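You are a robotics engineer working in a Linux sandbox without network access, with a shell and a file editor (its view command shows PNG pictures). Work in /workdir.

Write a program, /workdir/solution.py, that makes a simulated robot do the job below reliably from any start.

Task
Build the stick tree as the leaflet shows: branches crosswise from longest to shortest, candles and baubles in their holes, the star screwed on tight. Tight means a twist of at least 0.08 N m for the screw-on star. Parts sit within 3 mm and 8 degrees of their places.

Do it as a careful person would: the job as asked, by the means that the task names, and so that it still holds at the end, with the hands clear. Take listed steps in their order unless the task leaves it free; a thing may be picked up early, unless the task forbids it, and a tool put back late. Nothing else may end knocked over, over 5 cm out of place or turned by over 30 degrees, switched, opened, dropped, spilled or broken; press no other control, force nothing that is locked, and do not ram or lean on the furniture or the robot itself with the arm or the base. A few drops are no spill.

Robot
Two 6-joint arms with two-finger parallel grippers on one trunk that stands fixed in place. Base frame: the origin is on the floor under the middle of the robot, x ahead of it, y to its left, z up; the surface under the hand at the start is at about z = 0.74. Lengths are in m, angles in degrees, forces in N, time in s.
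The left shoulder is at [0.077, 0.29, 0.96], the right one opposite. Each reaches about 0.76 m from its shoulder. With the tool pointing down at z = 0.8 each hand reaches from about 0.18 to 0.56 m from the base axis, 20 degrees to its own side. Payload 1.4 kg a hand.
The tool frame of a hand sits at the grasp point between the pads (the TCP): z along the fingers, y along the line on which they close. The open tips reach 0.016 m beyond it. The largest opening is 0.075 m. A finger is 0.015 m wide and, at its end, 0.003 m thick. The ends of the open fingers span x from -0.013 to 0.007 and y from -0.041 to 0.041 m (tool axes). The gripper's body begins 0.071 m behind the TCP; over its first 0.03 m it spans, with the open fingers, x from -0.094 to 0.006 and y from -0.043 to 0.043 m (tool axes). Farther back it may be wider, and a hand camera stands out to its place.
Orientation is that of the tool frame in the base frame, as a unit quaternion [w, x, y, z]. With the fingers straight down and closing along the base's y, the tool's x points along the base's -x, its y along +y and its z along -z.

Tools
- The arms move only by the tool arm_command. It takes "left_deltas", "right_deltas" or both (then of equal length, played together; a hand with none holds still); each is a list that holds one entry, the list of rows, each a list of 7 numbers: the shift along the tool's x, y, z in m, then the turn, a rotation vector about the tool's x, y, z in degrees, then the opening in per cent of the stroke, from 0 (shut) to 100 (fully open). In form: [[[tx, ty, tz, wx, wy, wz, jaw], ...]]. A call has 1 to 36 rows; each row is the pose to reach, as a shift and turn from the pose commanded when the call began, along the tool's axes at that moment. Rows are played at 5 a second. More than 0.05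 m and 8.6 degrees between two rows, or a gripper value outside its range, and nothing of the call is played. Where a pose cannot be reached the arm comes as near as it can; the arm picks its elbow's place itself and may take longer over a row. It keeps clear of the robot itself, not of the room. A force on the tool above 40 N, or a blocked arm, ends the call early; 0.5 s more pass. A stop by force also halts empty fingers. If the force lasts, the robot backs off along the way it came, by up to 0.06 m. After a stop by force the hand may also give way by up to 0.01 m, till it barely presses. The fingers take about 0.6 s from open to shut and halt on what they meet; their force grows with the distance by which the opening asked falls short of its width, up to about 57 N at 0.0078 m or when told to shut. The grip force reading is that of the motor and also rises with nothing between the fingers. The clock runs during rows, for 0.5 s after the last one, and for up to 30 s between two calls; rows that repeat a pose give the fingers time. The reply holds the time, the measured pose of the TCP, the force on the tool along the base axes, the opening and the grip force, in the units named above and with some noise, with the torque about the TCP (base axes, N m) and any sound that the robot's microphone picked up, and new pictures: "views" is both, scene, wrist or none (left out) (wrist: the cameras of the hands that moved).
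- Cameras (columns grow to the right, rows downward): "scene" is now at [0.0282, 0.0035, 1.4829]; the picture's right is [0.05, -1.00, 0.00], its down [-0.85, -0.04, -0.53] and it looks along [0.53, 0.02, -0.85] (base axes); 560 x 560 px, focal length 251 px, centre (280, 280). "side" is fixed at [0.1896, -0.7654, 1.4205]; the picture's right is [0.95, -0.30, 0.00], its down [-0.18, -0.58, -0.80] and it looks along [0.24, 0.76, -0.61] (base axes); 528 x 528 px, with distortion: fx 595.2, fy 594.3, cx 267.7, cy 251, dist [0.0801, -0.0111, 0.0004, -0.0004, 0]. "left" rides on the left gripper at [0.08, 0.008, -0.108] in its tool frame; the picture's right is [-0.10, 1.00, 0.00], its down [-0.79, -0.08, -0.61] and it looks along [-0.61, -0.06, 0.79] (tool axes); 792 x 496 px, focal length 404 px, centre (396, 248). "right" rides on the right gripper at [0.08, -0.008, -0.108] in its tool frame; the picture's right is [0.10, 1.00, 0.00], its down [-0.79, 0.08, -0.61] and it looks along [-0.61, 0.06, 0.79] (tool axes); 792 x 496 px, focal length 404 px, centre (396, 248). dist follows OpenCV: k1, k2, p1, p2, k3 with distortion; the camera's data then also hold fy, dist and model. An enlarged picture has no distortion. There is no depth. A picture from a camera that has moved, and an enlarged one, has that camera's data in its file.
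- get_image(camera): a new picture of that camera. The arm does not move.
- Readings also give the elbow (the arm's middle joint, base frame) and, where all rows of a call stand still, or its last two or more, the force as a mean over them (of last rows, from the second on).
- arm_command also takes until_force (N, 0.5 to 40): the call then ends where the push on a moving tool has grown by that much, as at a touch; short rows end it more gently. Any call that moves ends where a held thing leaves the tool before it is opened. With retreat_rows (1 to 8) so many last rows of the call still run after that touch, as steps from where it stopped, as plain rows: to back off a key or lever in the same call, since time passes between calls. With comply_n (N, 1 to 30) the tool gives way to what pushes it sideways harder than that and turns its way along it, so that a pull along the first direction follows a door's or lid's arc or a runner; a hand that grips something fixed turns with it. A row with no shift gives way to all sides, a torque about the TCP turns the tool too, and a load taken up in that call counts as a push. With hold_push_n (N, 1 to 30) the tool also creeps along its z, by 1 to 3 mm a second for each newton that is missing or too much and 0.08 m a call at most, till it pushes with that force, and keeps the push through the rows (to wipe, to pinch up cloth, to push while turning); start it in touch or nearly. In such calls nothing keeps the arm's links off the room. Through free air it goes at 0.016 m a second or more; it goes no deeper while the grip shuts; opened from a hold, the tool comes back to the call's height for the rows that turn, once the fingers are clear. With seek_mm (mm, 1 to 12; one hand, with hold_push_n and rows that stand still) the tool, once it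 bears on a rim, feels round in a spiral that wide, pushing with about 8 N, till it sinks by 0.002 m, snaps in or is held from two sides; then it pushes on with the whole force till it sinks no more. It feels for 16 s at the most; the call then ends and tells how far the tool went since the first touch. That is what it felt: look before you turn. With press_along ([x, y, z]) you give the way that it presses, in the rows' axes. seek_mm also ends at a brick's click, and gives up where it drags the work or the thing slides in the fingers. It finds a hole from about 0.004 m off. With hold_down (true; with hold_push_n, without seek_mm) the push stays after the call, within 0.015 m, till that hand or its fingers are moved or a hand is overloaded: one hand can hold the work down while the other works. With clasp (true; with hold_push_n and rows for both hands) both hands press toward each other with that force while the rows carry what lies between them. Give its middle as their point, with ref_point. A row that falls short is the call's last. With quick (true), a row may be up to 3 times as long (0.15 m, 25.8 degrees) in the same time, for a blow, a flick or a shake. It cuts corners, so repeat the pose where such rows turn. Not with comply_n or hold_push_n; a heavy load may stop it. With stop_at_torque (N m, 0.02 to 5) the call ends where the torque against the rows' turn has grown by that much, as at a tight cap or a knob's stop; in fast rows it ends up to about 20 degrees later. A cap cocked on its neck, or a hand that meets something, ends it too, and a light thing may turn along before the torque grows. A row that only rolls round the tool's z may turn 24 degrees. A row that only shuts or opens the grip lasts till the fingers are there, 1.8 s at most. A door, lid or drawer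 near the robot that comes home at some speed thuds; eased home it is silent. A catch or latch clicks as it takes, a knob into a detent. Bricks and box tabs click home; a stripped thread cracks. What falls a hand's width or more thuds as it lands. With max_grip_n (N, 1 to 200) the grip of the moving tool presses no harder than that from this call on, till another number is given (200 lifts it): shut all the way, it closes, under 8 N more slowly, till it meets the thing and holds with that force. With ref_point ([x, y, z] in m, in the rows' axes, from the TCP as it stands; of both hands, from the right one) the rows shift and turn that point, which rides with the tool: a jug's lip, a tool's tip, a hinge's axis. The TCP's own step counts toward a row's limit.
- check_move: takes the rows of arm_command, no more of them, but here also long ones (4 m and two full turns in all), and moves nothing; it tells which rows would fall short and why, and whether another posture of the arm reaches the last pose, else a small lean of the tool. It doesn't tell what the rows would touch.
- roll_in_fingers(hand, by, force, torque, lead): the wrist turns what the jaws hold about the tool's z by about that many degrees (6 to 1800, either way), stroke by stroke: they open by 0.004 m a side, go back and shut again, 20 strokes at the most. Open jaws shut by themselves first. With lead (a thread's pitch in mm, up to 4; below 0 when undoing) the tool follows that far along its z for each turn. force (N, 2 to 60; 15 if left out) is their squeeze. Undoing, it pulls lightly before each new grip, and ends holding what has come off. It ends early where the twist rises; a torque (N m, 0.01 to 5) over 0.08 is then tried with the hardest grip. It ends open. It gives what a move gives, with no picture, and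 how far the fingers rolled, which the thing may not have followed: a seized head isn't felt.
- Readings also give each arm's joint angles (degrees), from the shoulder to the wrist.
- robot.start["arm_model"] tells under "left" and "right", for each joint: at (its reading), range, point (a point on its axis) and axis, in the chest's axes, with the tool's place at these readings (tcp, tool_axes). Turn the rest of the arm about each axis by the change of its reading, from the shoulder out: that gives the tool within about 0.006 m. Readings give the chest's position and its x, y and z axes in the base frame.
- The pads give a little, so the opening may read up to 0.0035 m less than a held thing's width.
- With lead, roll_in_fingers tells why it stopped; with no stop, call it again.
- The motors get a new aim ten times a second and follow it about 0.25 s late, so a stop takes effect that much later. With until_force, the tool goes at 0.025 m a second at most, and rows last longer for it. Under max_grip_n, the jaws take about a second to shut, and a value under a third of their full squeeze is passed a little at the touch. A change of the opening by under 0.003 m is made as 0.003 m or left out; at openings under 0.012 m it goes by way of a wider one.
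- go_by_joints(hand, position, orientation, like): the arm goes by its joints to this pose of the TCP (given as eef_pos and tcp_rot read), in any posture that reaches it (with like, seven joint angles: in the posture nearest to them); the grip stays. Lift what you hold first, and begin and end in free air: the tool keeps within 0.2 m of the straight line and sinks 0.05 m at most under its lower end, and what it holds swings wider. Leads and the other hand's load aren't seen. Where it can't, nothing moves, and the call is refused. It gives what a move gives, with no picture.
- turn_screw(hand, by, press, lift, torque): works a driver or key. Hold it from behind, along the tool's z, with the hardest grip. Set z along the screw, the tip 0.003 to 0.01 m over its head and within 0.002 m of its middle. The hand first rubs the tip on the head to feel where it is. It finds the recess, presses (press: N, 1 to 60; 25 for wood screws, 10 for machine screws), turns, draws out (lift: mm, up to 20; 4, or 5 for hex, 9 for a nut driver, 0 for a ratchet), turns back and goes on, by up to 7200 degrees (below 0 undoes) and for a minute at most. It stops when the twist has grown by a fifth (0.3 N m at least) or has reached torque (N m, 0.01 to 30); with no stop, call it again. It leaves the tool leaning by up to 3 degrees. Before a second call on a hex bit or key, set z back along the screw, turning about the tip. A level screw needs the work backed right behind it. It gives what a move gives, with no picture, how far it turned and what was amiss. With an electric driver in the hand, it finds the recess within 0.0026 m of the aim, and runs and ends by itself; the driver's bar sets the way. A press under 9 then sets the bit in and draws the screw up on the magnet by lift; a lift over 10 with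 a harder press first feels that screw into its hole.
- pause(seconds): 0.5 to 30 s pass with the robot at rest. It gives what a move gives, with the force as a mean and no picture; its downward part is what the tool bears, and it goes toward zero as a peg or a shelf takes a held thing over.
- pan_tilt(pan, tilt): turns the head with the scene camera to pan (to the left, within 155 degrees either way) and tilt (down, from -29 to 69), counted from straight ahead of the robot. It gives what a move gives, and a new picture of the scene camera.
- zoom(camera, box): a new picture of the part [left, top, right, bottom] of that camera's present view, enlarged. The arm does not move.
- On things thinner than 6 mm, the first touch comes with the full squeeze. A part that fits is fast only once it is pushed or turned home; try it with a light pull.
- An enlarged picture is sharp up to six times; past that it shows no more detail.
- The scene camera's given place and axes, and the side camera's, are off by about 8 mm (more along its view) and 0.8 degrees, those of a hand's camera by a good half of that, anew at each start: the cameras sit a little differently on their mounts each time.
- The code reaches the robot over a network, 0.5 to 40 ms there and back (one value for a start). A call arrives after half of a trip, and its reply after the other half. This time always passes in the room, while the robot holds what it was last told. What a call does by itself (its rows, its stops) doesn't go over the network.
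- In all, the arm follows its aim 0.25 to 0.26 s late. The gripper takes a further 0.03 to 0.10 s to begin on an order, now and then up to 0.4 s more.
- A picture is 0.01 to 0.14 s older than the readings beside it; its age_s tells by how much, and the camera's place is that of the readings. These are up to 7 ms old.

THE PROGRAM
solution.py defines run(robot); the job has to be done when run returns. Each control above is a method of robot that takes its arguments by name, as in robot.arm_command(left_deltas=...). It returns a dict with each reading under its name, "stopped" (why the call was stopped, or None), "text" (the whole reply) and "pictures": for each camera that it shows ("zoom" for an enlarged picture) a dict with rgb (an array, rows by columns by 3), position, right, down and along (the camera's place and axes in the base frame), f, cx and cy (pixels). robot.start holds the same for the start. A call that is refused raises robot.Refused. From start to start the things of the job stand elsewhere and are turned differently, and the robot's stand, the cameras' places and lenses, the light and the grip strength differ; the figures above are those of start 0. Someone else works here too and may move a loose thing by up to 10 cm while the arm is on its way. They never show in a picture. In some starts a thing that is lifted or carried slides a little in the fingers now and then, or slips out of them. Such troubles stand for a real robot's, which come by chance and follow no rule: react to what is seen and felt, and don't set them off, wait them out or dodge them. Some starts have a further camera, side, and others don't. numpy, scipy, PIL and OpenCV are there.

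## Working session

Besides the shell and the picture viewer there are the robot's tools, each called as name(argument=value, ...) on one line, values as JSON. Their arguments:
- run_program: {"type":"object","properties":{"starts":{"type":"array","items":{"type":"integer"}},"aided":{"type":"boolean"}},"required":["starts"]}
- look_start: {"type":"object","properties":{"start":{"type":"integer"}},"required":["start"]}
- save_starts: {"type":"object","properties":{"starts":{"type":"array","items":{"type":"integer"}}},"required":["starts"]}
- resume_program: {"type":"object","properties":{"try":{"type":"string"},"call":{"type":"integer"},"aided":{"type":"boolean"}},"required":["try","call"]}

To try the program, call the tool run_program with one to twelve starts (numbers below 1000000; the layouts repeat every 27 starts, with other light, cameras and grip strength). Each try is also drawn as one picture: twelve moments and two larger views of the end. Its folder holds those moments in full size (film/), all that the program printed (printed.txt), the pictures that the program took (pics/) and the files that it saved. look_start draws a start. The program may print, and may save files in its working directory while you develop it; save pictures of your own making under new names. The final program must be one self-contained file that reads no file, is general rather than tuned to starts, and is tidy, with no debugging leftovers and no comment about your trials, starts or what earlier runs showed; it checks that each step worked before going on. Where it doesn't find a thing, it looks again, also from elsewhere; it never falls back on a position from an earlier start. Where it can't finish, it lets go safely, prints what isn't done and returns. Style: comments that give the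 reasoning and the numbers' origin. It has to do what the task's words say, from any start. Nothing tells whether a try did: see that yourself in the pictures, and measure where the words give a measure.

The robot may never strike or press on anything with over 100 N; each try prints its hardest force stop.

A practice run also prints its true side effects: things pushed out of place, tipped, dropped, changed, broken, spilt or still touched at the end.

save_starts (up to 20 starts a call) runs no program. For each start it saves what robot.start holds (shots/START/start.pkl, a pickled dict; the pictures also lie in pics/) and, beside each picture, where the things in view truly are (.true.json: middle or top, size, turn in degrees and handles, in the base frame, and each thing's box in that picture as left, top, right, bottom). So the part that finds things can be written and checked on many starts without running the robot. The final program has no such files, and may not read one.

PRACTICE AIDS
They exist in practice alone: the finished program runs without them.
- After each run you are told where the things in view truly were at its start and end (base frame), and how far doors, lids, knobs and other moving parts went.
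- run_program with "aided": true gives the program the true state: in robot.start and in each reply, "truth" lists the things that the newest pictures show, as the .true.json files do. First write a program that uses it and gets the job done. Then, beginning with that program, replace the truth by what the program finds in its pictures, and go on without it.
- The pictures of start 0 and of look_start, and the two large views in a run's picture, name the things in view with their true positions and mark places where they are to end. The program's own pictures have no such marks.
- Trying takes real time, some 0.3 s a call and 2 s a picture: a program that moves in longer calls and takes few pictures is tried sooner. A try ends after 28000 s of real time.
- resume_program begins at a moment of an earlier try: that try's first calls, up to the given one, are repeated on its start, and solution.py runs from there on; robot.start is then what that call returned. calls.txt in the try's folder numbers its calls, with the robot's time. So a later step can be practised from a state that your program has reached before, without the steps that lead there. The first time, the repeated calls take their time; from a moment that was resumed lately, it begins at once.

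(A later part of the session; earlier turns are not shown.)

```bash
cd /workdir && cat src/scout.py src/survey.py
```

```text
# ---------------------------------------------------------------- getting to know the table

KIT = ["rod", "star"] + [f"branch {i + 1}" for i in range(len(BRANCH_LENGTHS))] + 4 * ["candle", "bauble"]
PARKED = {hand: pose(tool_axes(0, 0), (0.26, 0.42 * SIDE[hand], 1.0)) for hand in HANDS}  # out of the head's view


class Scout(Rig):
    """Finds the parts, and places to look at them from."""

    def wake(self):
        """Take the arms out of the way, find the foot, and fit the head's and the hands' cameras."""
        for arm in self.arms.values():
            self.anchor(arm, inverse(arm.hand, shifted(forward(arm.hand, arm.read), (-0.01, 0, 0.01))))
            self.line(arm, PARKED[arm.hand], 0.04, jaw=FULL_OPENING)
            camera = Thing(None, arm.told_mount.copy(), (0.004, 0.3))
            fingers = Thing(finger_outline(FULL_OPENING), np.eye(4))
            views = [View(picture, camera) for picture in (self.robot.start["pictures"][arm.hand], self.hand_picture(arm))]
            traces = fit([(view, fingers) for view in views], search=0.008, rounds=(4, 3, 2, 1.2), spacing=4)
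            DEV.say('fingers', arm.hand, [round(t.agreement(), 2) for t in traces], difference(camera.T, arm.told_mount) * 1000)
            arm.camera_mount = camera.T
            arm.adopt()
        for pan, tilt in ((0, 58), (0, 48), (20, 58), (-20, 58)):
            picture = self.robot.pan_tilt(pan=pan, tilt=tilt)["pictures"]["scene"]
            self.head = Thing(None, told_pose(picture), (0.02, 2), "head")
            self.head_lens = picture["f"], np.array([picture["cx"], picture["cy"]]), picture["rgb"].shape[1]
            foot = find_foot(View(picture, self.head))
            if foot is not None:
                break
        else:
            raise Trouble("the tree's foot is not to be seen")
        view = self.table_view(foot)
        closer = find_foot(view)
        self.bench = Bench(foot if closer is None else closer)
        fit([(view, thing) for thing in self.bench.things() if thing.name != "board"], search=0.012, rounds=(4, 3))
        traces = fit([(view, thing) for thing in self.bench.things()], rounds=(3, 2, 1.2))
        DEV.say('head', [round(t.agreement(), 2) for t in traces], self.bench.frame[:3, 3], heading(self.bench.frame[:, 0]))
        self.head.doubt = 4 * self.head.covariance  # it was fitted to things that are only a few pixels high
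        self.survey(view)
        for arm in self.arms.values():
            self.calibrate(arm)

    def table_view(self, foot):
        corners = list(itertools.product((-0.24, 0.3), (-0.56, 0.56), (0,)))
        return self.head_view(apply(foot, corners), 160)

    def wanted(self):
        """The names of the parts that should lie about."""
        placed = self.bench.built + [arm.held for arm in self.arms.values() if arm.held]
        return list((Counter(KIT) - Counter(t.name for t in placed)).elements())

    def park(self, arm):
        if gap(arm.tool(), PARKED[arm.hand])[0] > 0.04:
            self.travel(arm, arm.solve(PARKED[arm.hand]))

    def survey(self, view=None):
        """Bring the loose parts up to date with the head's camera."""
        if view is None:
            for arm in self.arms.values():
                self.park(arm)
            view = self.table_view(self.bench.frame)
        view.camera = self.head.copy()
        self.bench.look_over(view, self.wanted(), self.covers())
        self.overview = view
        DEV.say('survey', [(t.name, t.p.round(3).tolist()) for t in self.bench.loose], 'missing', self.bench.missing(self.wanted()))

    def viewpoint(self, arm, points, merit=None, avoid=None, margin=0.02, distances=(0.18, 0.22, 0.28)):
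        """Joint angles from which a hand's camera sees the points past its own fingers, or None. `merit` rates
        a line of sight (camera to points); the arm keeps `margin` from all things and from the beads `avoid`."""
        points = np.atleast_2d(points)
        other = self.other(arm)
        things = self.bench.things() + self.bench.room
        solids = Solids(things, other.beads() if avoid is None else np.vstack([avoid, other.beads()]))
        screens = things + [Cover(other.beads(carried=other.carried(held=False)))]
        options = []
        for azimuth, pitch in itertools.product(range(-180, 180, 15), range(0, 110, 15)):
            R = tool_axes(azimuth, pitch)
            for far, aside in itertools.product(distances, (0, -0.4, 0.4)):
                sight = far * R @ unit((-0.32, aside, 0.95))  # 20 degrees over the picture's middle, clear of the fingertips
                q = arm.solve(pose(R, points.mean(0) - sight - R @ arm.mount[:3, 3]))
                if arm.room(q) > 5:
                    worth = (merit(sight) if merit else 0.2 / far) - 0.1 * abs(aside) - 0.02 * abs(q - arm.q).sum()
                    options.append((worth, points.mean(0) - sight, q))
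        best = None, None
        for worth, eye, q in sorted(options, key=lambda o: -o[0]):
            if best[0] is not None and worth <= best[0]:
                break
            worth -= hidden(eye, points, screens, 0.001).mean()
            if (best[0] is None or worth > best[0]) and solids.gap(arm.beads(q)) > margin:
                best = worth, q
        return best[1]

    def calibrate(self, arm):
        """Look at the table from a few very different postures, which settles the arm's model."""
        for turn in range(8):
            spot = apply(self.bench.frame, (0.04, SIDE[arm.hand] * (0.0, 0.16, -0.04, 0.1)[turn % 4], 0.03))
            toward = tool_axes(SIDE[arm.hand] * (-35, -85, -10, 40, -70, 0, 70, -40)[turn], (40, 60, 75, 45, 40, 30, 50, 70)[turn])[:, 2]
            unsure = math.sqrt(np.trace(arm.camera().doubt[:3, :3]))
            q = self.viewpoint(arm, spot, lambda sight: unit(sight) @ toward, None, 0.035 + 1.5 * unsure, (0.24, 0.3, 0.38))
            if q is not None:
                self.travel(arm, q)
                before = arm.tool()
                ok = self.look([arm])
                DEV.say('calib', arm.hand, ok, 'unsure %.1f' % (unsure * 1000), 'moved', gap(before, arm.tool()))
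        self.park(arm)
# ---------------------------------------------------------------- finding the parts

BOARD_TOP = 0.749  # the task gives the table at 0.74; the arms' calibration takes up any difference


def stitched(pictures):
    """Enlarged pictures from one camera as one picture, blended where they overlap."""
    f = pictures[0]["f"]
    spans = np.array([[-p["cx"], -p["cy"], p["rgb"].shape[1] - p["cx"], p["rgb"].shape[0] - p["cy"]]
                      for p in pictures]) * [[f / p["f"]] for p in pictures]
    corner = spans[:, :2].min(0)
    size = tuple(int(v) for v in spans[:, 2:].max(0) - corner)
    total = np.zeros((size[1], size[0], 4), np.float32)
    for picture, span in zip(pictures, spans):
        ramps = [np.minimum(np.arange(1, n + 1), np.arange(n, 0, -1)) for n in picture["rgb"].shape[:2]]
        weight = np.outer(*ramps).astype(np.float32)[..., None]
        k = f / picture["f"]
        move = np.column_stack([k * np.eye(2), span[:2] - corner + (k - 1) / 2])
        total += cv2.warpAffine(np.dstack([picture["rgb"] * weight, weight]), move, size)
    rgb = np.rint(total[..., :3] / np.maximum(total[..., 3:], 1e-6)).astype(np.uint8)
    return dict(pictures[0], rgb=rgb, cx=-corner[0], cy=-corner[1])


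def patches(mask, least):
    """The pixels (column, row) of each connected patch with at least so many, largest first."""
    count, labels, stats, _ = cv2.connectedComponentsWithStats(mask.astype(np.uint8))
    found = []
    for i in sorted(range(1, count), key=lambda i: -stats[i, 4]):
        x, y, w, h, area = stats[i]
        if area >= least:
            found.append(np.argwhere(labels[y:y + h, x:x + w] == i)[:, ::-1] + (x, y))
    return found


def silhouettes(view, things, grow=0):
    """The pixels that the things cover."""
    mask = np.zeros(view.rgb.shape[:2], np.uint8)
    for thing in things:
        for corners in thing.shape.corners:
            uv, depth = view.project(apply(thing.T, corners))
            if depth.min() > 0.02:
                cv2.fillConvexPoly(mask, cv2.convexHull(np.rint(uv).astype(np.int32)), 1)
    return cv2.dilate(mask, np.ones((2 * grow + 1,) * 2, np.uint8)) > 0


def agreement(traces):
    """The share of all the traces' points that lie on a clear colour step."""
    weights = [t.weight.sum() for t in traces]
    return float(np.dot(weights, [t.agreement() for t in traces]) / max(sum(weights), 8))


def best_fit(views, guesses, others, search, keep=3):
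    """The guess that suits the views best once it is fitted, with its agreement."""
    if len(guesses) > keep:
        def promise(guess):
            traces = [Trace(view, guess, others, max(4, view.pixels(search / 2, guess.p)), 5) for view in views]
            return sum(t.weight.sum() * t.best_shift(1)[1] for t in traces if t.n) / max(8, sum(t.weight.sum() for t in traces))
        guesses = sorted(guesses, key=promise, reverse=True)[:keep]
    scores = [agreement(fit([(view, guess) for view in views], others, search, (3, 2, 1.2), 5)) for guess in guesses]
    return guesses[int(np.argmax(scores))], max(scores)


def find_foot(view):
    """The foot's pose from the red patch that comes nearest to its plate's size, or None."""
    found = []
    for pixels in patches(paint_match(view.soft, "red") > 0.5, 100):
        (x, y), sides, angle = cv2.minAreaRect(view.on_level(pixels, BOARD_TOP + 0.018)[:, :2].astype(np.float32))
        found.append((abs(np.array(sides) - 0.118).max(), pose(rot_z(wrap(angle, 90)), (x, y, BOARD_TOP))))
    misfit, T = min(found, key=lambda f: f[0], default=(1, None))
    return T if misfit < 0.025 else None


class Bench:
    """All that is known of the table: what is fixed, the loose parts and the parts that are built in."""

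    def __init__(self, frame):
        self.frame = frame
        self.fixed = fixtures(frame)
        self.room = [surroundings(frame), robot_stand()]
        self.foot = part("foot", frame.copy(), None)
        self.loose, self.built = [], []
        # Ways through free air keep over the height of a lying part, in case one is not known.
        self.carpet = Thing(Shape().box((1.2, 3.0), -0.3, BRANCH_HEIGHT, (0.385, 0)), frame)

    def things(self, but=()):
        return [t for t in self.fixed + [self.foot] + self.built + self.loose if not any(t is b for b in but)]

    def floor(self, p):
        """The height of the board or table under a point."""
        x, y, _ = apply(inv(self.frame), p)
        return BOARD_TOP if -0.170 < x < 0.149 and abs(y) < 0.4 else BOARD_TOP - BOARD_HEIGHT

    def on_floor(self, view, uv, height):
        """Where a sight line is `height` above the board or table."""
        return view.on_level(uv, self.floor(view.on_level(uv, BOARD_TOP + height)) + height)

    def on_table(self, p):
        x, y, _ = apply(inv(self.frame), p)
        return -0.26 < x < 0.45 and abs(y) < 0.75 and not (x > 0.268 and -0.03 < y < 0.43)  # not on the leaflet

    def rack_holes(self):
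        """Poses of an ornament in each hole of the racks."""
        return [rack.T @ pose(None, (0, y, RACK_HEIGHT - STEM_LENGTH))
                for rack in self.fixed if rack.name == "rack" for y in RACK_HOLES]

    def unexplained(self, view, mask, least, covers):
        """Patches in a mask, of at least `least` square metres, that no known thing accounts for."""
        found = []
        for pixels in patches(mask & ~silhouettes(view, [t for t in self.things() if t.name != "board"], 2), 12):
            p = view.on_level(pixels.mean(0), BOARD_TOP + 0.01)
            area = len(pixels) * (np.linalg.norm(p - view.camera.p) / view.f) ** 2
            ahead = (p - view.camera.p) @ view.camera.T[:3, 2] > 0
            if ahead and area > least and self.on_table(p) and not hidden(view.camera.p, p[None], covers, 0)[0]:
                found.append((pixels, area))
        return found

    def branch_guesses(self, view, names, covers):
        """For each square hole in green, and each green patch, the branches that could lie there."""
        for pixels, _ in self.unexplained(view, paint_match(view.soft, "green") > 0.5, 4e-4, covers):
            mask = np.zeros(view.rgb.shape[:2], np.uint8)
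            mask[pixels[:, 1], pixels[:, 0]] = 1
            filled = np.zeros_like(mask)
            cv2.drawContours(filled, cv2.findContours(mask, cv2.RETR_EXTERNAL, cv2.CHAIN_APPROX_SIMPLE)[0], -1, 1, -1)
            scale = view.f / np.linalg.norm(view.on_level(pixels.mean(0), BOARD_TOP) - view.camera.p)
            dark = (filled > 0) & (view.soft[..., 1] < 0.5 * np.percentile(view.soft[mask > 0, 1], 70))
            holes = [h.mean(0) for h in patches(dark, 6e-5 * scale ** 2) if np.ptp(h, axis=0).max() < 0.024 * scale]
            for seed, height in [(h, BRANCH_HEIGHT) for h in holes] + [(pixels.mean(0), 0.013)]:
                # Its heading is the one along which a strip stays green farthest to both sides.
                p = view.on_level(seed, BOARD_TOP + height)
                yaws, steps = np.radians(np.arange(0, 180, 1.5)), np.arange(-0.14, 0.1401, 0.002)
                along = np.column_stack([np.cos(yaws), np.sin(yaws), 0 * yaws])[:, None, None]
                strip = p + along * steps[:, None, None] + np.cross(UP, along) * np.array([-0.009, 0.009])[:, None]
                uv = np.clip(np.rint(view.project(strip)[0]).astype(int), 0, view.size - 1)
                green = filled[uv[..., 1], uv[..., 0]].all(2)
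                reach = np.array([side[:, len(steps) // 2:].cumprod(1).sum(1) for side in (green, green[:, ::-1])])
                best = np.flatnonzero(reach.sum(0) >= reach.sum(0).max() - 2)
                yaw = np.degrees(np.angle(np.exp(2j * yaws[best]).sum()) / 2)
                lengths = 0.004 * reach[:, best].max(1) - 0.006
                rolls = (0,) if height == BRANCH_HEIGHT else (0, np.pi / 2)
                yield [part(name, pose(rot_z(yaw) @ rot([roll, 0, 0]), (*p[:2], BOARD_TOP + 0.009)))
                       for name in names for roll in rolls if abs(SHAPES[name].length - lengths).min() < 0.02]

    def guesses(self, view, kind, names, covers):
        """Groups of poses, each group for one place where a part of this kind may be."""
        if kind == "branch":
            yield from self.branch_guesses(view, names, covers)
        elif kind == "rod":
            yield [part(kind, self.fixed[0].T.copy(), SEATED)]
        elif kind == "candle":
            yield from ([part(kind, T, SEATED)] for T in self.rack_holes())
        elif kind == "bauble":
            for pixels, area in self.unexplained(view, paint_match(view.soft, "red") > 0.5, 0.8e-4, covers):
                if area < 6e-4:
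                    p = self.on_floor(view, pixels.mean(0), BALL_CENTRE)
                    yield [part(kind, pose(None, p - BALL_CENTRE * UP))]
        elif kind == "star":
            # In bright light the star is as pale as the wood, but always yellower than what is round it.
            yellow = np.clip(view.soft[..., :2].min(2) - view.soft[..., 2], 0, 255).astype(np.uint8)
            mask = yellow > cv2.medianBlur(yellow, 2 * int(0.08 * view.f) + 1) + 22.0
            for pixels, area in self.unexplained(view, mask, 4e-4, covers):
                p = self.on_floor(view, pixels.mean(0), 0.010) - 0.004 * UP
                turns = [rot_z(yaw) @ LYING @ rot_z(90) for yaw in range(0, 360, 12)]
                if area < 25e-4:
                    yield [part(kind, pose(R, p - 0.032 * R[:, 2])) for R in turns]

    def find_tree(self, view, covers):
        """Follow the foot, with all that is built on it, if it has been pushed."""
        tries = []
        for search in (0.004, 0.03, 0.11):
            foot = self.foot.copy(((search, search, 0.0001), (0.02, 0.02, 5)))
            riders = [Thing(t.shape, t.T.copy(), carrier=foot) for t in self.built]
            tries.append((agreement(fit([(view, foot)], riders + self.fixed + covers, search, (5, 3, 2, 1.2), 5)), foot.T))
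            if tries[-1][0] > 0.7:
                break
        score, T = max(tries, key=lambda t: t[0])
        if score > 0.45 and (gap(T, self.foot.T)[0] > 0.002 or gap(T, self.foot.T)[1] > 2):
            for thing in self.built:
                thing.T, thing.doubt = T @ inv(self.foot.T) @ thing.T, TOUCHED
            self.foot.T, self.foot.doubt = T, SLID

    def look_over(self, view, wanted, covers):
        """Bring the parts up to date from a view. `wanted` names all that should lie about."""
        covers = covers + self.room[1:]
        self.find_tree(view, covers)
        for thing in list(self.loose):
            trace, = fit([(view, thing.copy(NUDGED))], self.things([thing]) + covers, 0, (1.5,), 5)
            if trace.n > 0.4 * trace.expected > 0 and trace.agreement() < 0.35:
                self.loose.remove(thing)
        for kind in ("branch", "star", "bauble", "candle", "rod"):
            for _ in range(2):  # a part that lies against another shows better once that one is known
                missing = [name for name in self.missing(wanted) if name.startswith(kind)]
                groups = self.guesses(view, kind, sorted(set(missing)), covers) if missing else ()
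                found = [best_fit([view], group, self.things() + covers, 0.004, 4) for group in groups if group]
                for thing, score in sorted(found, key=lambda f: -f[1]):
                    if score > 0.45 and thing.name in missing and not self.taken(thing):
                        thing.score = score
                        self.loose.append(thing)
                        missing.remove(thing.name)

    def missing(self, wanted):
        return list((Counter(wanted) - Counter(t.name for t in self.loose)).elements())

    def taken(self, thing):
        """Whether another part already fills this one's middle."""
        middle = np.append(apply(thing.T, thing.shape.beads[:, :3].mean(0)), 0)[None]
        return bool(self.loose + self.built) and Solids(self.loose + self.built).gap(middle) < 0.001
```

```bash
cd /workdir && cat src/fit.py src/arm.py src/devlog.py src/eye.py src/x4.py lk.py
```

```text
# ---------------------------------------------------------------- fitting shapes to pictures


def paint_match(rgb, paint):
    """How well colours (0-255) suit a paint, from 0 to 1. The limits are wide, as the colour cast differs."""
    r, g, b = (rgb[..., i].astype(np.float32) + 4 for i in range(3))

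    def above(x, low, high):
        return np.clip((x - low) / (high - low), 0, 1)

    if paint == "green":
        return above(g / np.maximum(r, b), 1.15, 1.35)
    if paint == "red":
        return above(r / g, 1.5, 1.9) * above(b / g, 0.6, 0.8)
    if paint == "brown":
        return above(r / g, 1.02, 1.15) * above(-r / g, -4.0, -3.0)
    if paint == "wood":
        return above(r / b, 1.15, 1.4) * above(r / g, 0.9, 1.0) * above(-r / g, -2.2, -1.8)
    if paint == "white":
        return above(np.minimum(np.minimum(r, g), b) / np.maximum(r, g), 0.4, 0.6) * above(g, 25, 50)
    if paint in ("yellow", "brass"):
        return np.maximum(above(g / b, 1.3, 1.7), above(g, 200, 240)) * above(r / g, 0.8, 0.9) * above(-r / g, -2.2, -1.8)
    if paint == "flame":
        return above(r / g, 1.2, 1.5) * above(g / b, 1.1, 1.5)
    if paint == "black":
        return above(-np.maximum(r, g), -170, -110)
    return np.ones_like(r)


class View:
    """A picture with its lens, taken by `camera` (a Thing whose axes are right, down, along)."""

    def __init__(self, picture, camera):
        self.rgb, self.camera = picture["rgb"], camera
        self.f, self.centre = picture["f"], np.array([picture["cx"], picture["cy"]]) - 0.5
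        self.size = np.array(self.rgb.shape[1::-1])
        self.soft = cv2.GaussianBlur(self.rgb.astype(np.float32), (0, 0), 0.7)

    def project(self, points):
        c = apply(inv(self.camera.T), points)
        depth = np.maximum(c[..., 2], 1e-4)
        return self.centre + self.f * c[..., :2] / depth[..., None], depth

    def pixels(self, length, at):
        return int(min(150, length * self.f / max(0.05, np.linalg.norm(at - self.camera.p))))

    def ray(self, uv):
        xy = (np.asarray(uv, float) - self.centre) / self.f
        return np.concatenate([xy, np.ones_like(xy[..., :1])], -1) @ self.camera.T[:3, :3].T

    def on_level(self, uv, z):
        ray = self.ray(uv)
        return self.camera.p + ray * ((z - self.camera.p[2]) / ray[..., 2:])

    def inside(self, uv, margin=3):
        return ((uv >= margin) & (uv < self.size - 1 - margin)).all(-1)

    def shows(self, thing):
        """Whether any of a thing may be in the picture."""
        centre, radius = thing.shape.bounds
        uv, depth = self.project(apply(thing.T, centre))
        margin = radius * self.f * 1.5 / depth
        return bool(((uv > -margin) & (uv < self.size + margin)).all())

    def colours(self, uv):
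        flat = uv.reshape(len(uv), -1, 2).astype(np.float32)
        got = cv2.remap(self.soft, flat, None, cv2.INTER_LINEAR, borderMode=cv2.BORDER_REPLICATE)
        return got.reshape(*uv.shape[:-1], 3)


def told_pose(picture):
    R = np.column_stack([picture["right"], picture["down"], picture["along"]])
    return pose(Rotation.from_matrix(R).as_matrix(), picture["position"])


def hidden(eye, points, things, margin):
    """Which points lie behind one of the things. The last millimetre of each sight line is let off."""
    sight = eye - points
    points = points + 0.001 * sight / np.linalg.norm(sight, axis=1, keepdims=True)
    mask = np.zeros(len(points), bool)
    if not len(points):
        return mask
    # Only a thing whose bounding ball meets the cone round the sight lines needs the full test.
    far = np.linalg.norm(sight, axis=1)
    axis = unit(-sight.mean(0))
    cone = math.acos(min(1.0, (-sight @ axis / far).min()))
    for thing in things:
        centre, radius = thing.shape.bounds
        to = thing.T[:3, :3] @ centre + thing.T[:3, 3] - eye
        apart = math.sqrt(to @ to)
        if apart > radius and (apart - radius > far.max() or
                               math.acos(max(-1.0, min(1.0, to @ axis / apart))) > cone + math.asin(radius / apart)):
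            continue
        back = inv(thing.T)
        mask |= thing.shape.hides(apply(back, eye), apply(back, points), getattr(thing, "margin", margin))
    return mask


class Trace:
    """The edge points of one thing in one view, with the colour steps found across them."""

    def __init__(self, view, thing, others, reach, spacing):
        self.view, self.thing = view, thing
        eye = view.camera.p
        t = thing.shape.outline_points(apply(inv(thing.T), eye), spacing / view.f)
        points = apply(thing.T, t[:, :3])
        uv, depth = view.project(points)
        keep = view.inside(uv) & (depth > 0.03)
        self.expected = int(keep.sum())
        keep[keep] = ~hidden(eye, points[keep], [thing], -0.0003)
        keep[keep] = ~hidden(eye, points[keep], [o for o in others if o is not thing], -0.0002)
        t, points, uv = t[keep], points[keep], uv[keep]
        self.local, self.weight, self.uv, self.n = t[:, :3], t[:, 11], uv, len(t)
        self.steps = np.arange(-reach, reach + 1)
        if not self.n:
            return
        R = thing.T[:3, :3]
        tangent = view.project(points + 1e-4 * t[:, 3:6] @ R.T)[0] - uv
        tangent /= np.linalg.norm(tangent, axis=1, keepdims=True) + 1e-12
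        normal = tangent[:, ::-1] * (1, -1)
        inward = view.project(points + 1e-4 * t[:, 6:9] @ R.T)[0] - uv
        self.normal = normal * np.where((normal * inward).sum(1) < 0, -1, 1)[:, None]
        across = np.arange(-reach - 3, reach + 4)[None, :, None, None] * self.normal[:, None, None]
        along = np.array([-1.5, 0, 1.5])[None, None, :, None] * tangent[:, None, None]
        rgb = view.colours(uv[:, None, None] + across + along).mean(2)
        # The root evens out steps in bright and in dark places.
        tone = np.sqrt(rgb + 6)
        step = tone[:, 4:-2] - tone[:, 2:-4]
        self.slope = np.linalg.norm(rgb[:, 4:-2] - rgb[:, 2:-4], axis=2)
        strength = np.linalg.norm(step, axis=2) + np.linalg.norm(step - step.mean(2, keepdims=True), axis=2)
        match = np.ones_like(strength)
        for paint in np.unique(t[:, 9]).astype(int):
            rows = t[:, 9] == paint
            match[rows] = paint_match(rgb[rows, 6:], PAINTS[paint])
        rim = t[:, 10] == RIM
        match[rim] *= step[rim].sum(2) > 0
        self.strength = np.clip(strength - 0.15, 0, None) * match
        self.score = self.strength / (self.strength + 1.0)

    def best_shift(self, spread):
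        """The shift in the picture at which most points lie on a step, and their mean score there."""
        reach = self.steps[-1]
        stride = max(1, reach // 20)
        grid = np.arange(-(reach // stride), reach // stride + 1) * stride
        shifts = np.stack(np.meshgrid(grid, grid), -1).reshape(-1, 2)
        shifts = shifts[np.linalg.norm(shifts, axis=1) <= reach]
        score = ndimage.gaussian_filter1d(ndimage.maximum_filter1d(self.score, 2 * (spread // 2) + stride, axis=1),
                                          max(0.5, spread / 2), axis=1)
        index = np.rint(self.normal @ shifts.T).astype(int) + reach
        votes = self.weight @ np.take_along_axis(score, index, 1) / self.weight.sum()
        best = np.argmax(votes * (1 - 0.15 * (shifts ** 2).sum(1) / reach ** 2))
        return shifts[best], votes[best]

    def pick(self, width, shift=(0, 0)):
        """Take for each point the best step near where it is expected, to a fraction of a pixel."""
        off = self.steps - (self.normal @ shift)[:, None]
        peak = np.zeros_like(self.score, bool)
        peak[:, 1:-1] = (self.slope[:, 1:-1] >= self.slope[:, :-2]) & (self.slope[:, 1:-1] > self.slope[:, 2:])
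        merit = self.score * peak * np.exp(-0.5 * (off / width) ** 2) * (abs(off) < 2.5 * width)
        k = np.clip(merit.argmax(1), 1, len(self.steps) - 2)
        i = np.arange(self.n)
        a, b, c = self.slope[i, k - 1], self.slope[i, k], self.slope[i, k + 1]
        fraction = np.clip(0.5 * (c - a) / np.maximum(2 * b - a - c, 1e-6), -0.5, 0.5)
        self.found = (self.uv * self.normal).sum(1) + self.steps[k] + fraction
        self.trust = self.weight * np.clip(2 * self.score[i, k], 0, 1) * (merit[i, k] > 0.01)

    def misfit(self):
        """Pixels by which each point misses its step, and their change with a move of the point (base axes)."""
        view = self.view
        points = apply(self.thing.T, self.local)
        uv, depth = view.project(points)
        slant = ((uv - view.centre) * self.normal).sum(1)
        rate = np.column_stack([self.normal * view.f, -slant]) / depth[:, None] @ view.camera.T[:3, :3].T
        return (uv * self.normal).sum(1) - self.found, rate, points

    def agreement(self, within=1.5):
        """The share of the points that lie on a clear step."""
        if not self.n:
            return 0.0
        return float((self.trust * (abs(self.misfit()[0]) < within)).sum() / self.weight.sum())


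def doubt_matrix(doubt):
    if isinstance(doubt, np.ndarray):
        return doubt
    return np.diag(np.concatenate([np.broadcast_to(doubt[0], 3), np.radians(np.broadcast_to(doubt[1], 3))]) ** 2)


def leeway(view, thing):
    """How far (m) the doubts let a thing lie from its expected place in a view."""
    far = np.linalg.norm(thing.p - view.camera.p)
    movers = [(thing, 0.03)] + ([] if thing.carrier is view.camera else [(view.camera, far), (thing.carrier, 0.15)])
    spreads = [(np.diag(doubt_matrix(x.doubt)), lever) for x, lever in movers if x and x.doubt is not None]
    return min(0.03, 2.5 * math.sqrt(sum(v[:3].max() + v[3:].max() * lever ** 2 for v, lever in spreads)))


def fit(pairs, others=(), search=0.0, rounds=(4, 2, 1.2), spacing=7):
    """Move the things and cameras that have a doubt until the edges lie on the pictures' colour steps.

    `pairs` are (view, thing); `search` (m; None: as the doubts allow) is how far each may be off at first, and
    `rounds` the pixels within which a step is sought after that. All that moved gets its remaining
    `covariance`. Returns the traces."""
    things = list({id(t): t for _, t in pairs}.values())
    blockers = things + [o for o in others if not any(o is t for t in things)]
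    free = list({id(x): x for v, t in pairs for x in (v.camera, t, t.carrier) if x and x.doubt is not None}.values())
    slot = {id(x): slice(6 * i, 6 * i + 6) for i, x in enumerate(free)}
    prior = {id(x): x.T.copy() for x in free}
    stiffness = [np.linalg.inv(doubt_matrix(x.doubt)) for x in free]
    traces, H = [], np.eye(6 * len(free))
    for turn, width in enumerate(rounds):
        traces = []
        for view, thing in pairs:
            wide = 0 if turn else leeway(view, thing) if search is None else search
            trace = Trace(view, thing, blockers, int(2.5 * width) + 2 + view.pixels(wide, thing.p), spacing)
            if trace.n:
                trace.pick(width, trace.best_shift(int(width))[0] if wide else (0, 0))
            traces.append(trace)
        for inner in range(5 if free else 0):
            H, g = np.zeros((6 * len(free),) * 2), np.zeros(6 * len(free))
            for x, K in zip(free, stiffness):
                s = slot[id(x)]
                H[s, s] += K
                g[s] += K @ difference(x.T, prior[id(x)])
            for trace in traces:
                camera, carrier = trace.view.camera, trace.thing.carrier
                movers = [(trace.thing, 1)] + ([] if carrier is camera else [(carrier, 1), (camera, -1)])
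                movers = [(x, sign) for x, sign in movers if id(x) in slot]
                if not trace.n or not movers:
                    continue
                miss, rate, points = trace.misfit()
                scale = max(0.5 * width, 0.6) if inner > 1 else max(width, np.median(abs(miss)))
                # Neighbouring points share their errors, so each counts as good to 1 px only.
                w = trace.trust / (1 + (miss / scale) ** 2)
                J = np.hstack([sign * np.hstack([rate, cross(points - x.p, rate)]) for x, sign in movers])
                index = np.r_[tuple(slot[id(x)] for x, _ in movers)]
                H[np.ix_(index, index)] += J.T @ (J * w[:, None])
                g[index] += J.T @ (w * miss)
            move = -np.linalg.solve(H, g)
            for x in free:
                d, old = move[slot[id(x)]], x.T
                x.T = pose(rot(d[3:]) @ old[:3, :3], old[:3, 3] + d[:3])
                for rider in (t for t in blockers if t.carrier is x):
                    rider.T = x.T @ inv(old) @ rider.T
                    if id(rider) in prior:
                        prior[id(rider)] = x.T @ inv(old) @ prior[id(rider)]
    covariance = np.linalg.inv(H)
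    for x in free:
        x.covariance = covariance[slot[id(x)], slot[id(x)]]
    return traces
# ---------------------------------------------------------------- where an arm truly is

# The readings miss the true hand by degrees. Pictures of known things show that this model leaves about
# 0.4 mm: its terms, with the mean and spread that they have before the first picture.
OFFSET, SAG, LASH, BASE, MOUNT = (slice(6 * i, 6 * i + 6) for i in range(5))
MODEL_MEAN = np.concatenate([
    np.radians([0, 0.25, -0.1, 0, 0, 0]),                      # zero of each joint
    np.radians([0, 0.04, 0.02, 0.62, 1.0, 0.3]),               # its give for each N m of weight
    np.radians([-0.17, -0.06, -0.02, -0.04, -0.07, -0.06]),    # half its backlash
    np.zeros(3), np.radians([0, -0.9, 0]),                     # the shoulder's place and tilt
    [0.0001, -0.0005, -0.0003], np.zeros(3)])                  # the camera on the hand, beyond its fit to the fingers
MODEL_SPREAD = np.concatenate([
    np.radians([1.0, 0.6, 0.7, 2.2, 2.0, 2.5]), np.radians([0.001, 0.03, 0.06, 0.2, 0.5, 0.3]),
    np.radians([0.02, 0.02, 0.02, 0.02, 0.03, 0.02]), [0.011, 0.008, 0.003], np.radians([0.2, 0.4, 0.01]),
    [0.0003] * 3, np.radians([0.1] * 3)])
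UNMODELLED = np.radians([0.035, 0.02, 0.02, 0.04, 0.05, 0.05])
# A joint comes to rest behind its command. The terms of that lag in degrees, as fitted to some hundred moves,
# and their spread from one robot to the next.
LAG_MEAN, LAG_SPREAD = np.radians([
    ([0.34, 0.26, 0.84, 0.49, 0.49, 0.54], [0.08, 0.15, 0.15, 0.1, 0.1, 0.1]),      # friction
    ([0, 0.096, 0, 0.45, 1.3, 0], [0.001, 0.015, 0.02, 0.1, 0.3, 0.001]),           # more of it for each N m of weight
    ([0, 0.03, 0.08, 0.055, 0.1, 0.06], [0.01, 0.02, 0.03, 0.03, 0.03, 0.03]),      # and for each degree of the last row
    ([0, -0.1, 0.49, 0, 0, 0], [0.03, 0.1, 0.15, 0.08, 0.05, 0.05]),                # a bias
    ([0, 0, 0.057, 0, -0.2, 0], [0.001, 0.015, 0.03, 0.1, 0.2, 0.001]),             # more of it for each N m
    ([0] * 6, [0.08, 0.12, 0.15, 0.12, 0.1, 0.1]),                                  # what holds only here, going up
    ([0] * 6, [0.08, 0.12, 0.15, 0.12, 0.1, 0.1]),                                  # and going down
]).transpose(1, 0, 2).reshape(2, -1)
NEARBY = slice(30, 42)
SCATTER = np.array([0.0007] * 3 + [0.0014] * 3)  # m and radians by which the same command lands differently each time
STIFFNESS = np.array([80, 80, 80, 10, 10, 10])  # N m for each radian that a joint lies behind its command
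DENSITY = 550  # of wood, for the weight of what is held


def read_pose(reply, hand):
    w, x, y, z = reply[hand + "_tcp_rot"]
    return pose(Rotation.from_quat([x, y, z, w]).as_matrix(), reply[hand + "_eef_pos"])


def nearest_angles(hand, T, q):
    """Joint angles that suit both a pose, read to 0.05 mm and 0.04 degrees, and angles read to 0.03 degrees."""
    weight = np.array([10, 10, 10, 0.7, 0.7, 0.7])
    A = jacobian(hand, q) * weight[:, None]
    return q + np.linalg.solve(A.T @ A + np.eye(6), A.T @ (weight * difference(T, forward(hand, q))))


def read_angles(reply, hand):
    a = reply[hand + "_joint angles"]  # of seven joints; the third is not there
    q = (-SIDE[hand] * a[0], a[1], 90 - a[3], a[4] - 90, SIDE[hand] * (a[5] - 90), SIDE[hand] * a[6])
    return nearest_angles(hand, read_pose(reply, hand), np.radians(q))


def weight_on_joints(hand, q):
    """The torque (N m) of the links' rough weights about each joint."""
    T, points, axes = chain(hand, q)
    torque = np.zeros(6)
    for mass, centre, joints in ((1.0, (points[1] + points[2]) / 2, 2), (1.6, 0.45 * points[2] + 0.55 * points[3], 3),
                                 (0.5, points[4], 4), (0.8, apply(T, (-0.04, 0, -0.11)), 6)):
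        lever = centre - points[:joints]
        torque[:joints] += 9.81 * mass * (lever[:, 0] * axes[:joints, 1] - lever[:, 1] * axes[:joints, 0])
    return torque


def spread_at(point):
    """Turns a shift and a turn about the origin into the shift at `point` and that turn."""
    M = np.eye(6)
    M[:3, 3:] = cross(np.eye(3), point).T
    return M


class Arm:
    """One arm: its motors' angles, and the model that tells from them where the hand truly is."""

    def __init__(self, hand, start):
        self.hand = hand
        self.read = read_angles(start, hand)
        self.aim = self.read.copy()
        self.lash = np.zeros(6)  # -1 to 1: the side of its backlash at which each joint lies
        self.lag, self.lag_doubt = LAG_MEAN.copy(), np.diag(LAG_SPREAD ** 2)
        self.opening = self.jaw = FULL_OPENING  # as measured and as commanded
        self.camera_mount = self.told_mount = inv(read_pose(start, hand)) @ told_pose(start["pictures"][hand])
        self.model, self.doubt = MODEL_MEAN.copy(), np.diag(MODEL_SPREAD ** 2)
        self.shoulder = np.array([SHOULDER_X, SIDE[hand] * SHOULDER_Y, SHOULDER_Z])
        self.held = self.grip = self.grip_doubt = None  # a part in the fingers, and its pose in the tool's frame
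        self.adopt()

    def adopt(self):
        base, mount = self.model[BASE], self.model[MOUNT]
        self.base = shifted(turned(np.eye(4), base[3:], self.shoulder), base[:3])
        self.from_base = inv(self.base)
        self.mount = self.camera_mount @ pose(rot(mount[3:]), mount[:3])

    def error(self, q, lash=0.0):
        return self.model[OFFSET] + self.model[SAG] * weight_on_joints(self.hand, q) + self.model[LASH] * lash

    @property
    def q(self):
        """The true joint angles; all plans are made in these."""
        return self.read + self.error(self.read, self.lash)

    def motors(self, q):
        return q - self.error(q - self.model[OFFSET])

    def lag_terms(self, going, q, step):
        weight, speed = weight_on_joints(self.hand, q), np.minimum(np.degrees(abs(step)), 3)
        terms = going, going * abs(weight), going * speed, 1, weight, going > 0, going < 0
        return np.hstack([np.diag(term * np.ones(6)) for term in terms])

    def lead(self, going, q, step=0.0):
        """How far the command has to lead each joint to move it down (-1) or up (1), or to let it rest (0)."""
        lead = self.lag_terms(going, q, step) @ self.lag
        if self.held:
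            T, points, axes = chain(self.hand, q)
            centre = apply(T @ self.grip, self.held.shape.bounds[0])
            lead += 9.81 * DENSITY * self.held.shape.volume * cross(axes, centre - points)[:, 2] / STIFFNESS
        return lead

    def scatter(self, q):
        """The covariance with which the joints' commands land."""
        spread = np.linalg.pinv(jacobian(self.hand, q), 0.01) * SCATTER
        return spread @ spread.T + np.radians(0.05) ** 2 * np.eye(6)

    def learn_lag(self, going, way, step):
        """A Kalman step from where the joints came to rest after a way through free air, `way` radians long."""
        keep = np.ones(len(self.lag))
        keep[NEARBY] = math.exp(-0.03 - way)
        self.lag *= keep
        self.lag_doubt = np.outer(keep, keep) * self.lag_doubt + np.diag((1 - keep ** 2) * LAG_SPREAD ** 2)
        q, moving = self.q, going != 0
        H = self.lag_terms(going, q, step)[moving]
        news = (self.aim - self.read - self.lead(going, q, step))[moving]
        spread = H @ self.lag_doubt @ H.T + self.scatter(q)[np.ix_(moving, moving)]
        if news @ np.linalg.solve(spread, news) < 40:  # else the hand has met something
            gain = self.lag_doubt @ H.T @ np.linalg.inv(spread)
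            self.lag, self.lag_doubt = self.lag + gain @ news, self.lag_doubt - gain @ H @ self.lag_doubt

    def tool(self, q=None):
        return self.base @ forward(self.hand, self.q if q is None else q)

    def solve(self, T):
        return inverse(self.hand, self.from_base @ T)

    def room(self, q):
        return -90.0 if q is None else room_in_joints(q - self.model[OFFSET])

    def carried(self, opening=None, held=True):
        """The beads of the hand, and of what it holds, in the tool's frame."""
        beads = hand_beads(self.hand, self.opening if opening is None else opening)
        return np.vstack([beads, moved_beads(self.grip, self.held.shape.beads)]) if held and self.held else beads

    def beads(self, q=None, carried=None):
        return moved_beads(self.base, arm_beads(self.hand, self.q if q is None else q,
                                                self.carried() if carried is None else carried))

    def moved(self, path, read):
        """Follow the backlash along the way that the motors went."""
        for a, b in zip([self.read] + path, path + [read]):
            self.lash = np.clip(self.lash - (b - a) / np.minimum(self.model[LASH], -2e-4), -1, 1)
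        self.read = read

    def camera_terms(self):
        """The camera's pose, its change with the model's terms, and the spread that the model leaves."""
        q = self.q
        tool = self.tool(q)
        T = tool @ self.mount
        joints = spread_at(T[:3, 3] - tool[:3, 3]) @ jacobian(self.hand, q)
        H = np.hstack([joints, joints * weight_on_joints(self.hand, self.read), joints * self.lash,
                       spread_at(T[:3, 3] - self.shoulder), np.kron(np.eye(2), T[:3, :3])])
        return T, H, joints * UNMODELLED ** 2 @ joints.T + np.diag([1e-4 ** 2] * 3 + [2e-4 ** 2] * 3)

    def camera(self):
        T, H, rest = self.camera_terms()
        return Thing(None, T, H @ self.doubt @ H.T + rest, self.hand)

    def learn(self, camera):
        """A Kalman step from a fitted camera. The fit began with this model's doubt, which is taken out again."""
        T, H, rest = self.camera_terms()
        before = H @ self.doubt @ H.T + rest
        gain = self.doubt @ H.T @ np.linalg.inv(before)
        self.model = self.model + gain @ difference(camera.T, T)
        self.doubt = self.doubt - gain @ (before - camera.covariance) @ gain.T
        self.adopt()
import pickle as _pk, time as _tm
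class _Log:
    """Development only: keeps every call and reply."""
    def __init__(s, robot):
        s._r = robot; s.start = robot.start; s.Refused = robot.Refused; s.n = 0
        s.f = open('log.pkl', 'wb'); s._w('start', {}, robot.start)
    def _w(s, name, kw, r, wall=0):
        r = dict(r); P = {}
        for c, p in (r.get('pictures') or {}).items():
            p = dict(p); p['jpg'] = cv2.imencode('.png', p.pop('rgb'), [cv2.IMWRITE_PNG_COMPRESSION, 1])[1].tobytes(); P[c] = p
        r['pictures'] = P; r['wall'] = wall; r['cpu'] = _tm.process_time()
        _pk.dump((s.n, name, kw, r), s.f); s.f.flush()
    def note(s, tag, **kw):
        _pk.dump((s.n, 'note', dict(kw, tag=tag), {}), s.f); s.f.flush()
    def __getattr__(s, name):
        fn = getattr(s._r, name)
        def call(**kw):
            t = _tm.time(); r = fn(**kw); s.n += 1; s._w(name, kw, r, _tm.time() - t); return r
        return call
np.set_printoptions(precision=4, suppress=True, linewidth=170)
class _Dev:
    log = None; k = 0; out = None
    def say(s, *a):
        if s.out is None: s.out = open('dev.txt', 'w')
        print('[%d]' % (s.log.n if s.log else 0), *a, file=s.out, flush=True)
    def look(s, rig, views, traces):
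        rec = []
        for v in views:
            pts = []
            for t in traces:
                if t.view is v and t.n:
                    uv = v.project(apply(t.thing.T, t.local))[0]; pts.append(np.column_stack([uv, (t.trust > 0.2) & (abs(t.misfit()[0]) < 1.5)]).astype(np.float32))
            rec.append((v.camera.name, np.vstack(pts) if pts else np.zeros((0, 3)), v.camera.T.copy()))
        things = {id(t.thing): t.thing for t in traces if t.n}
        if s.log: s.log.note('look', views=rec, things=[(t.name, t.T.copy(), t.seen, t.score) for t in things.values()])
    def save(s, job, tag):
        def th(t): return None if t is None else (t.name, t.T, t.doubt, {k: v for k, v in t.__dict__.items() if k not in ('shape', 'carrier')})
        A = {h: {k: (th(v) if k == 'held' else v) for k, v in a.__dict__.items()} for h, a in job.arms.items()}
        st = dict(arms=A, frame=job.bench.frame, foot=th(job.bench.foot), loose=[th(t) for t in job.bench.loose], built=[th(t) for t in job.bench.built], head=th(job.head), lens=job.head_lens, extra={}, seats=[None if x.thing is None else job.bench.built.index(x.thing) for x in job.seats])
        _pk.dump(st, open('state_%s_%d.pkl' % (tag, s.log.n + s.base), 'wb')); s.say('saved', tag, s.log.n + s.base)
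    base = 0
    def load(s, cls, robot, path):
        st = _pk.load(open(path, 'rb')); job = cls.__new__(cls); job.robot = robot; job.rng = np.random.default_rng(2); s.base = int(path.split('_')[-1][:-4])
        def th(x):
            if x is None: return None
            t = Thing(SHAPES.get(x[0]), x[1]); t.__dict__.update(x[3]); return t
        job.arms = {}
        for h, d in st['arms'].items():
            a = Arm.__new__(Arm); a.__dict__.update(d); a.held = th(d['held']); job.arms[h] = a
        job.bench = Bench(st['frame']); job.bench.foot = th(st['foot']); job.bench.loose = [th(t) for t in st['loose']]; job.bench.built = [th(t) for t in st['built']]
        job.head = th(st['head']); job.head_lens = st['lens']; job.seats = leaflet()
        for x, i in zip(job.seats, st.get('seats', range(len(job.bench.built)))): x.thing = None if i is None else job.bench.built[i]
        return job
DEV = _Dev()
def finger_outline(opening):
    """The edges of both fingers as the hand's own camera sees them (tool frame), fitted to many pictures."""
    outer = np.array([(2.1, 5.3, 15.9), (4.9, 7.8, -11.1), (4.6, 18.9, -37)]) / 1000 + (0, opening / 2, 0)
    inner = np.array([(-6.5, 0.4, 16.1), (-20.3, 0.7, 2.3), (-47.9, 2.5, -29)]) / 1000 + (0, opening / 2, 0)
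    s = Shape()
    for k in (-1, 1):
        A, B = outer * (1, k, 1), inner * (1, k, 1)
        for i in range(2):
            s.edge(A[i], A[i + 1], (1, 0, 0), unit((-1, k, 0)), "black")
            s.edge(B[i], B[i + 1], (0, -k, 0), unit((-1, 0, 1)), "black")
        tip = np.array([A[0, 0], k * (opening / 2 + 0.0003), A[0, 2]])
        s.edge(tip, B[0], (0, -k, 0), (0, 0, 1), "black", weight=0.5)
        s.edge(tip, A[0], (1, 0, 0), (0, 0, 1), "black")
    return s
def run(robot):
    robot = DEV.log = _Log(robot)
    job = Job(robot)
    job.wake()
    DEV.save(job, 'awake')
    for seat in job.seats[:9]:
        job.thread_on(seat, job.fetch(seat))
        DEV.save(job, seat.name.replace(' ', ''))
"""lk.py RUN scale cols n[:cam[:x0,y0,x1,y1]] ...  overlay of the look that ended at call n (cam = index of view); prefix r = raw"""
from dv import *
load_src('head','kin','shapes','fit','parts','body','survey',g=globals())
L=load_log(sys.argv[1]); scale=float(sys.argv[2]); cols=int(sys.argv[3]); ims=[]
def look_pictures(L,n):
    i=[k for k,e in enumerate(L) if e[1]=='note' and e[2]['tag']=='look' and e[0]==n][0]; rec=L[i][2]; out=[]
    for name,pts,T in rec['views']:
        if name in HANDS: p=[e for e in L[:i] if name in (e[3].get('pictures') or {})][-1][3]['pictures'][name]; p=dict(p,rgb=p['rgb'])
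        else:
            Z=[]
            for e in L[:i][::-1]:
                if e[1]=='zoom': Z.insert(0,dict(e[3]['pictures']['zoom'],rgb=e[3]['pictures']['zoom']['rgb']))
                elif Z: break
            p=stitched(Z)
        out.append((name,p,pts,T))
    return out,rec
for a in sys.argv[4:]:
    raw=a[0]=='r'; a=a.lstrip('r').split(':'); V,rec=look_pictures(L,int(a[0]))
    for k,(name,p,pts,T) in enumerate(V):
        if len(a)>1 and a[1] and int(a[1])!=k: continue
        box=list(map(int,a[2].split(','))) if len(a)>2 else [0,0,p['rgb'].shape[1],p['rgb'].shape[0]]
        im=cv2.resize(p['rgb'][box[1]:box[3],box[0]:box[2]],None,fx=scale,fy=scale,interpolation=cv2.INTER_CUBIC if scale>1 else cv2.INTER_AREA).copy()
        for u,v,g in [] if raw else pts: cv2.circle(im,(int(((u-box[0]+.5)*scale-.5)*16),int(((v-box[1]+.5)*scale-.5)*16)),16,(0,255,255) if g else (255,0,255),-1,cv2.LINE_AA,4)
        cv2.putText(im,'%s %s'%(a[0],name),(4,16),0,0.55,(255,255,0),2); ims.append(im)
sheet(ims,cols=cols)
```

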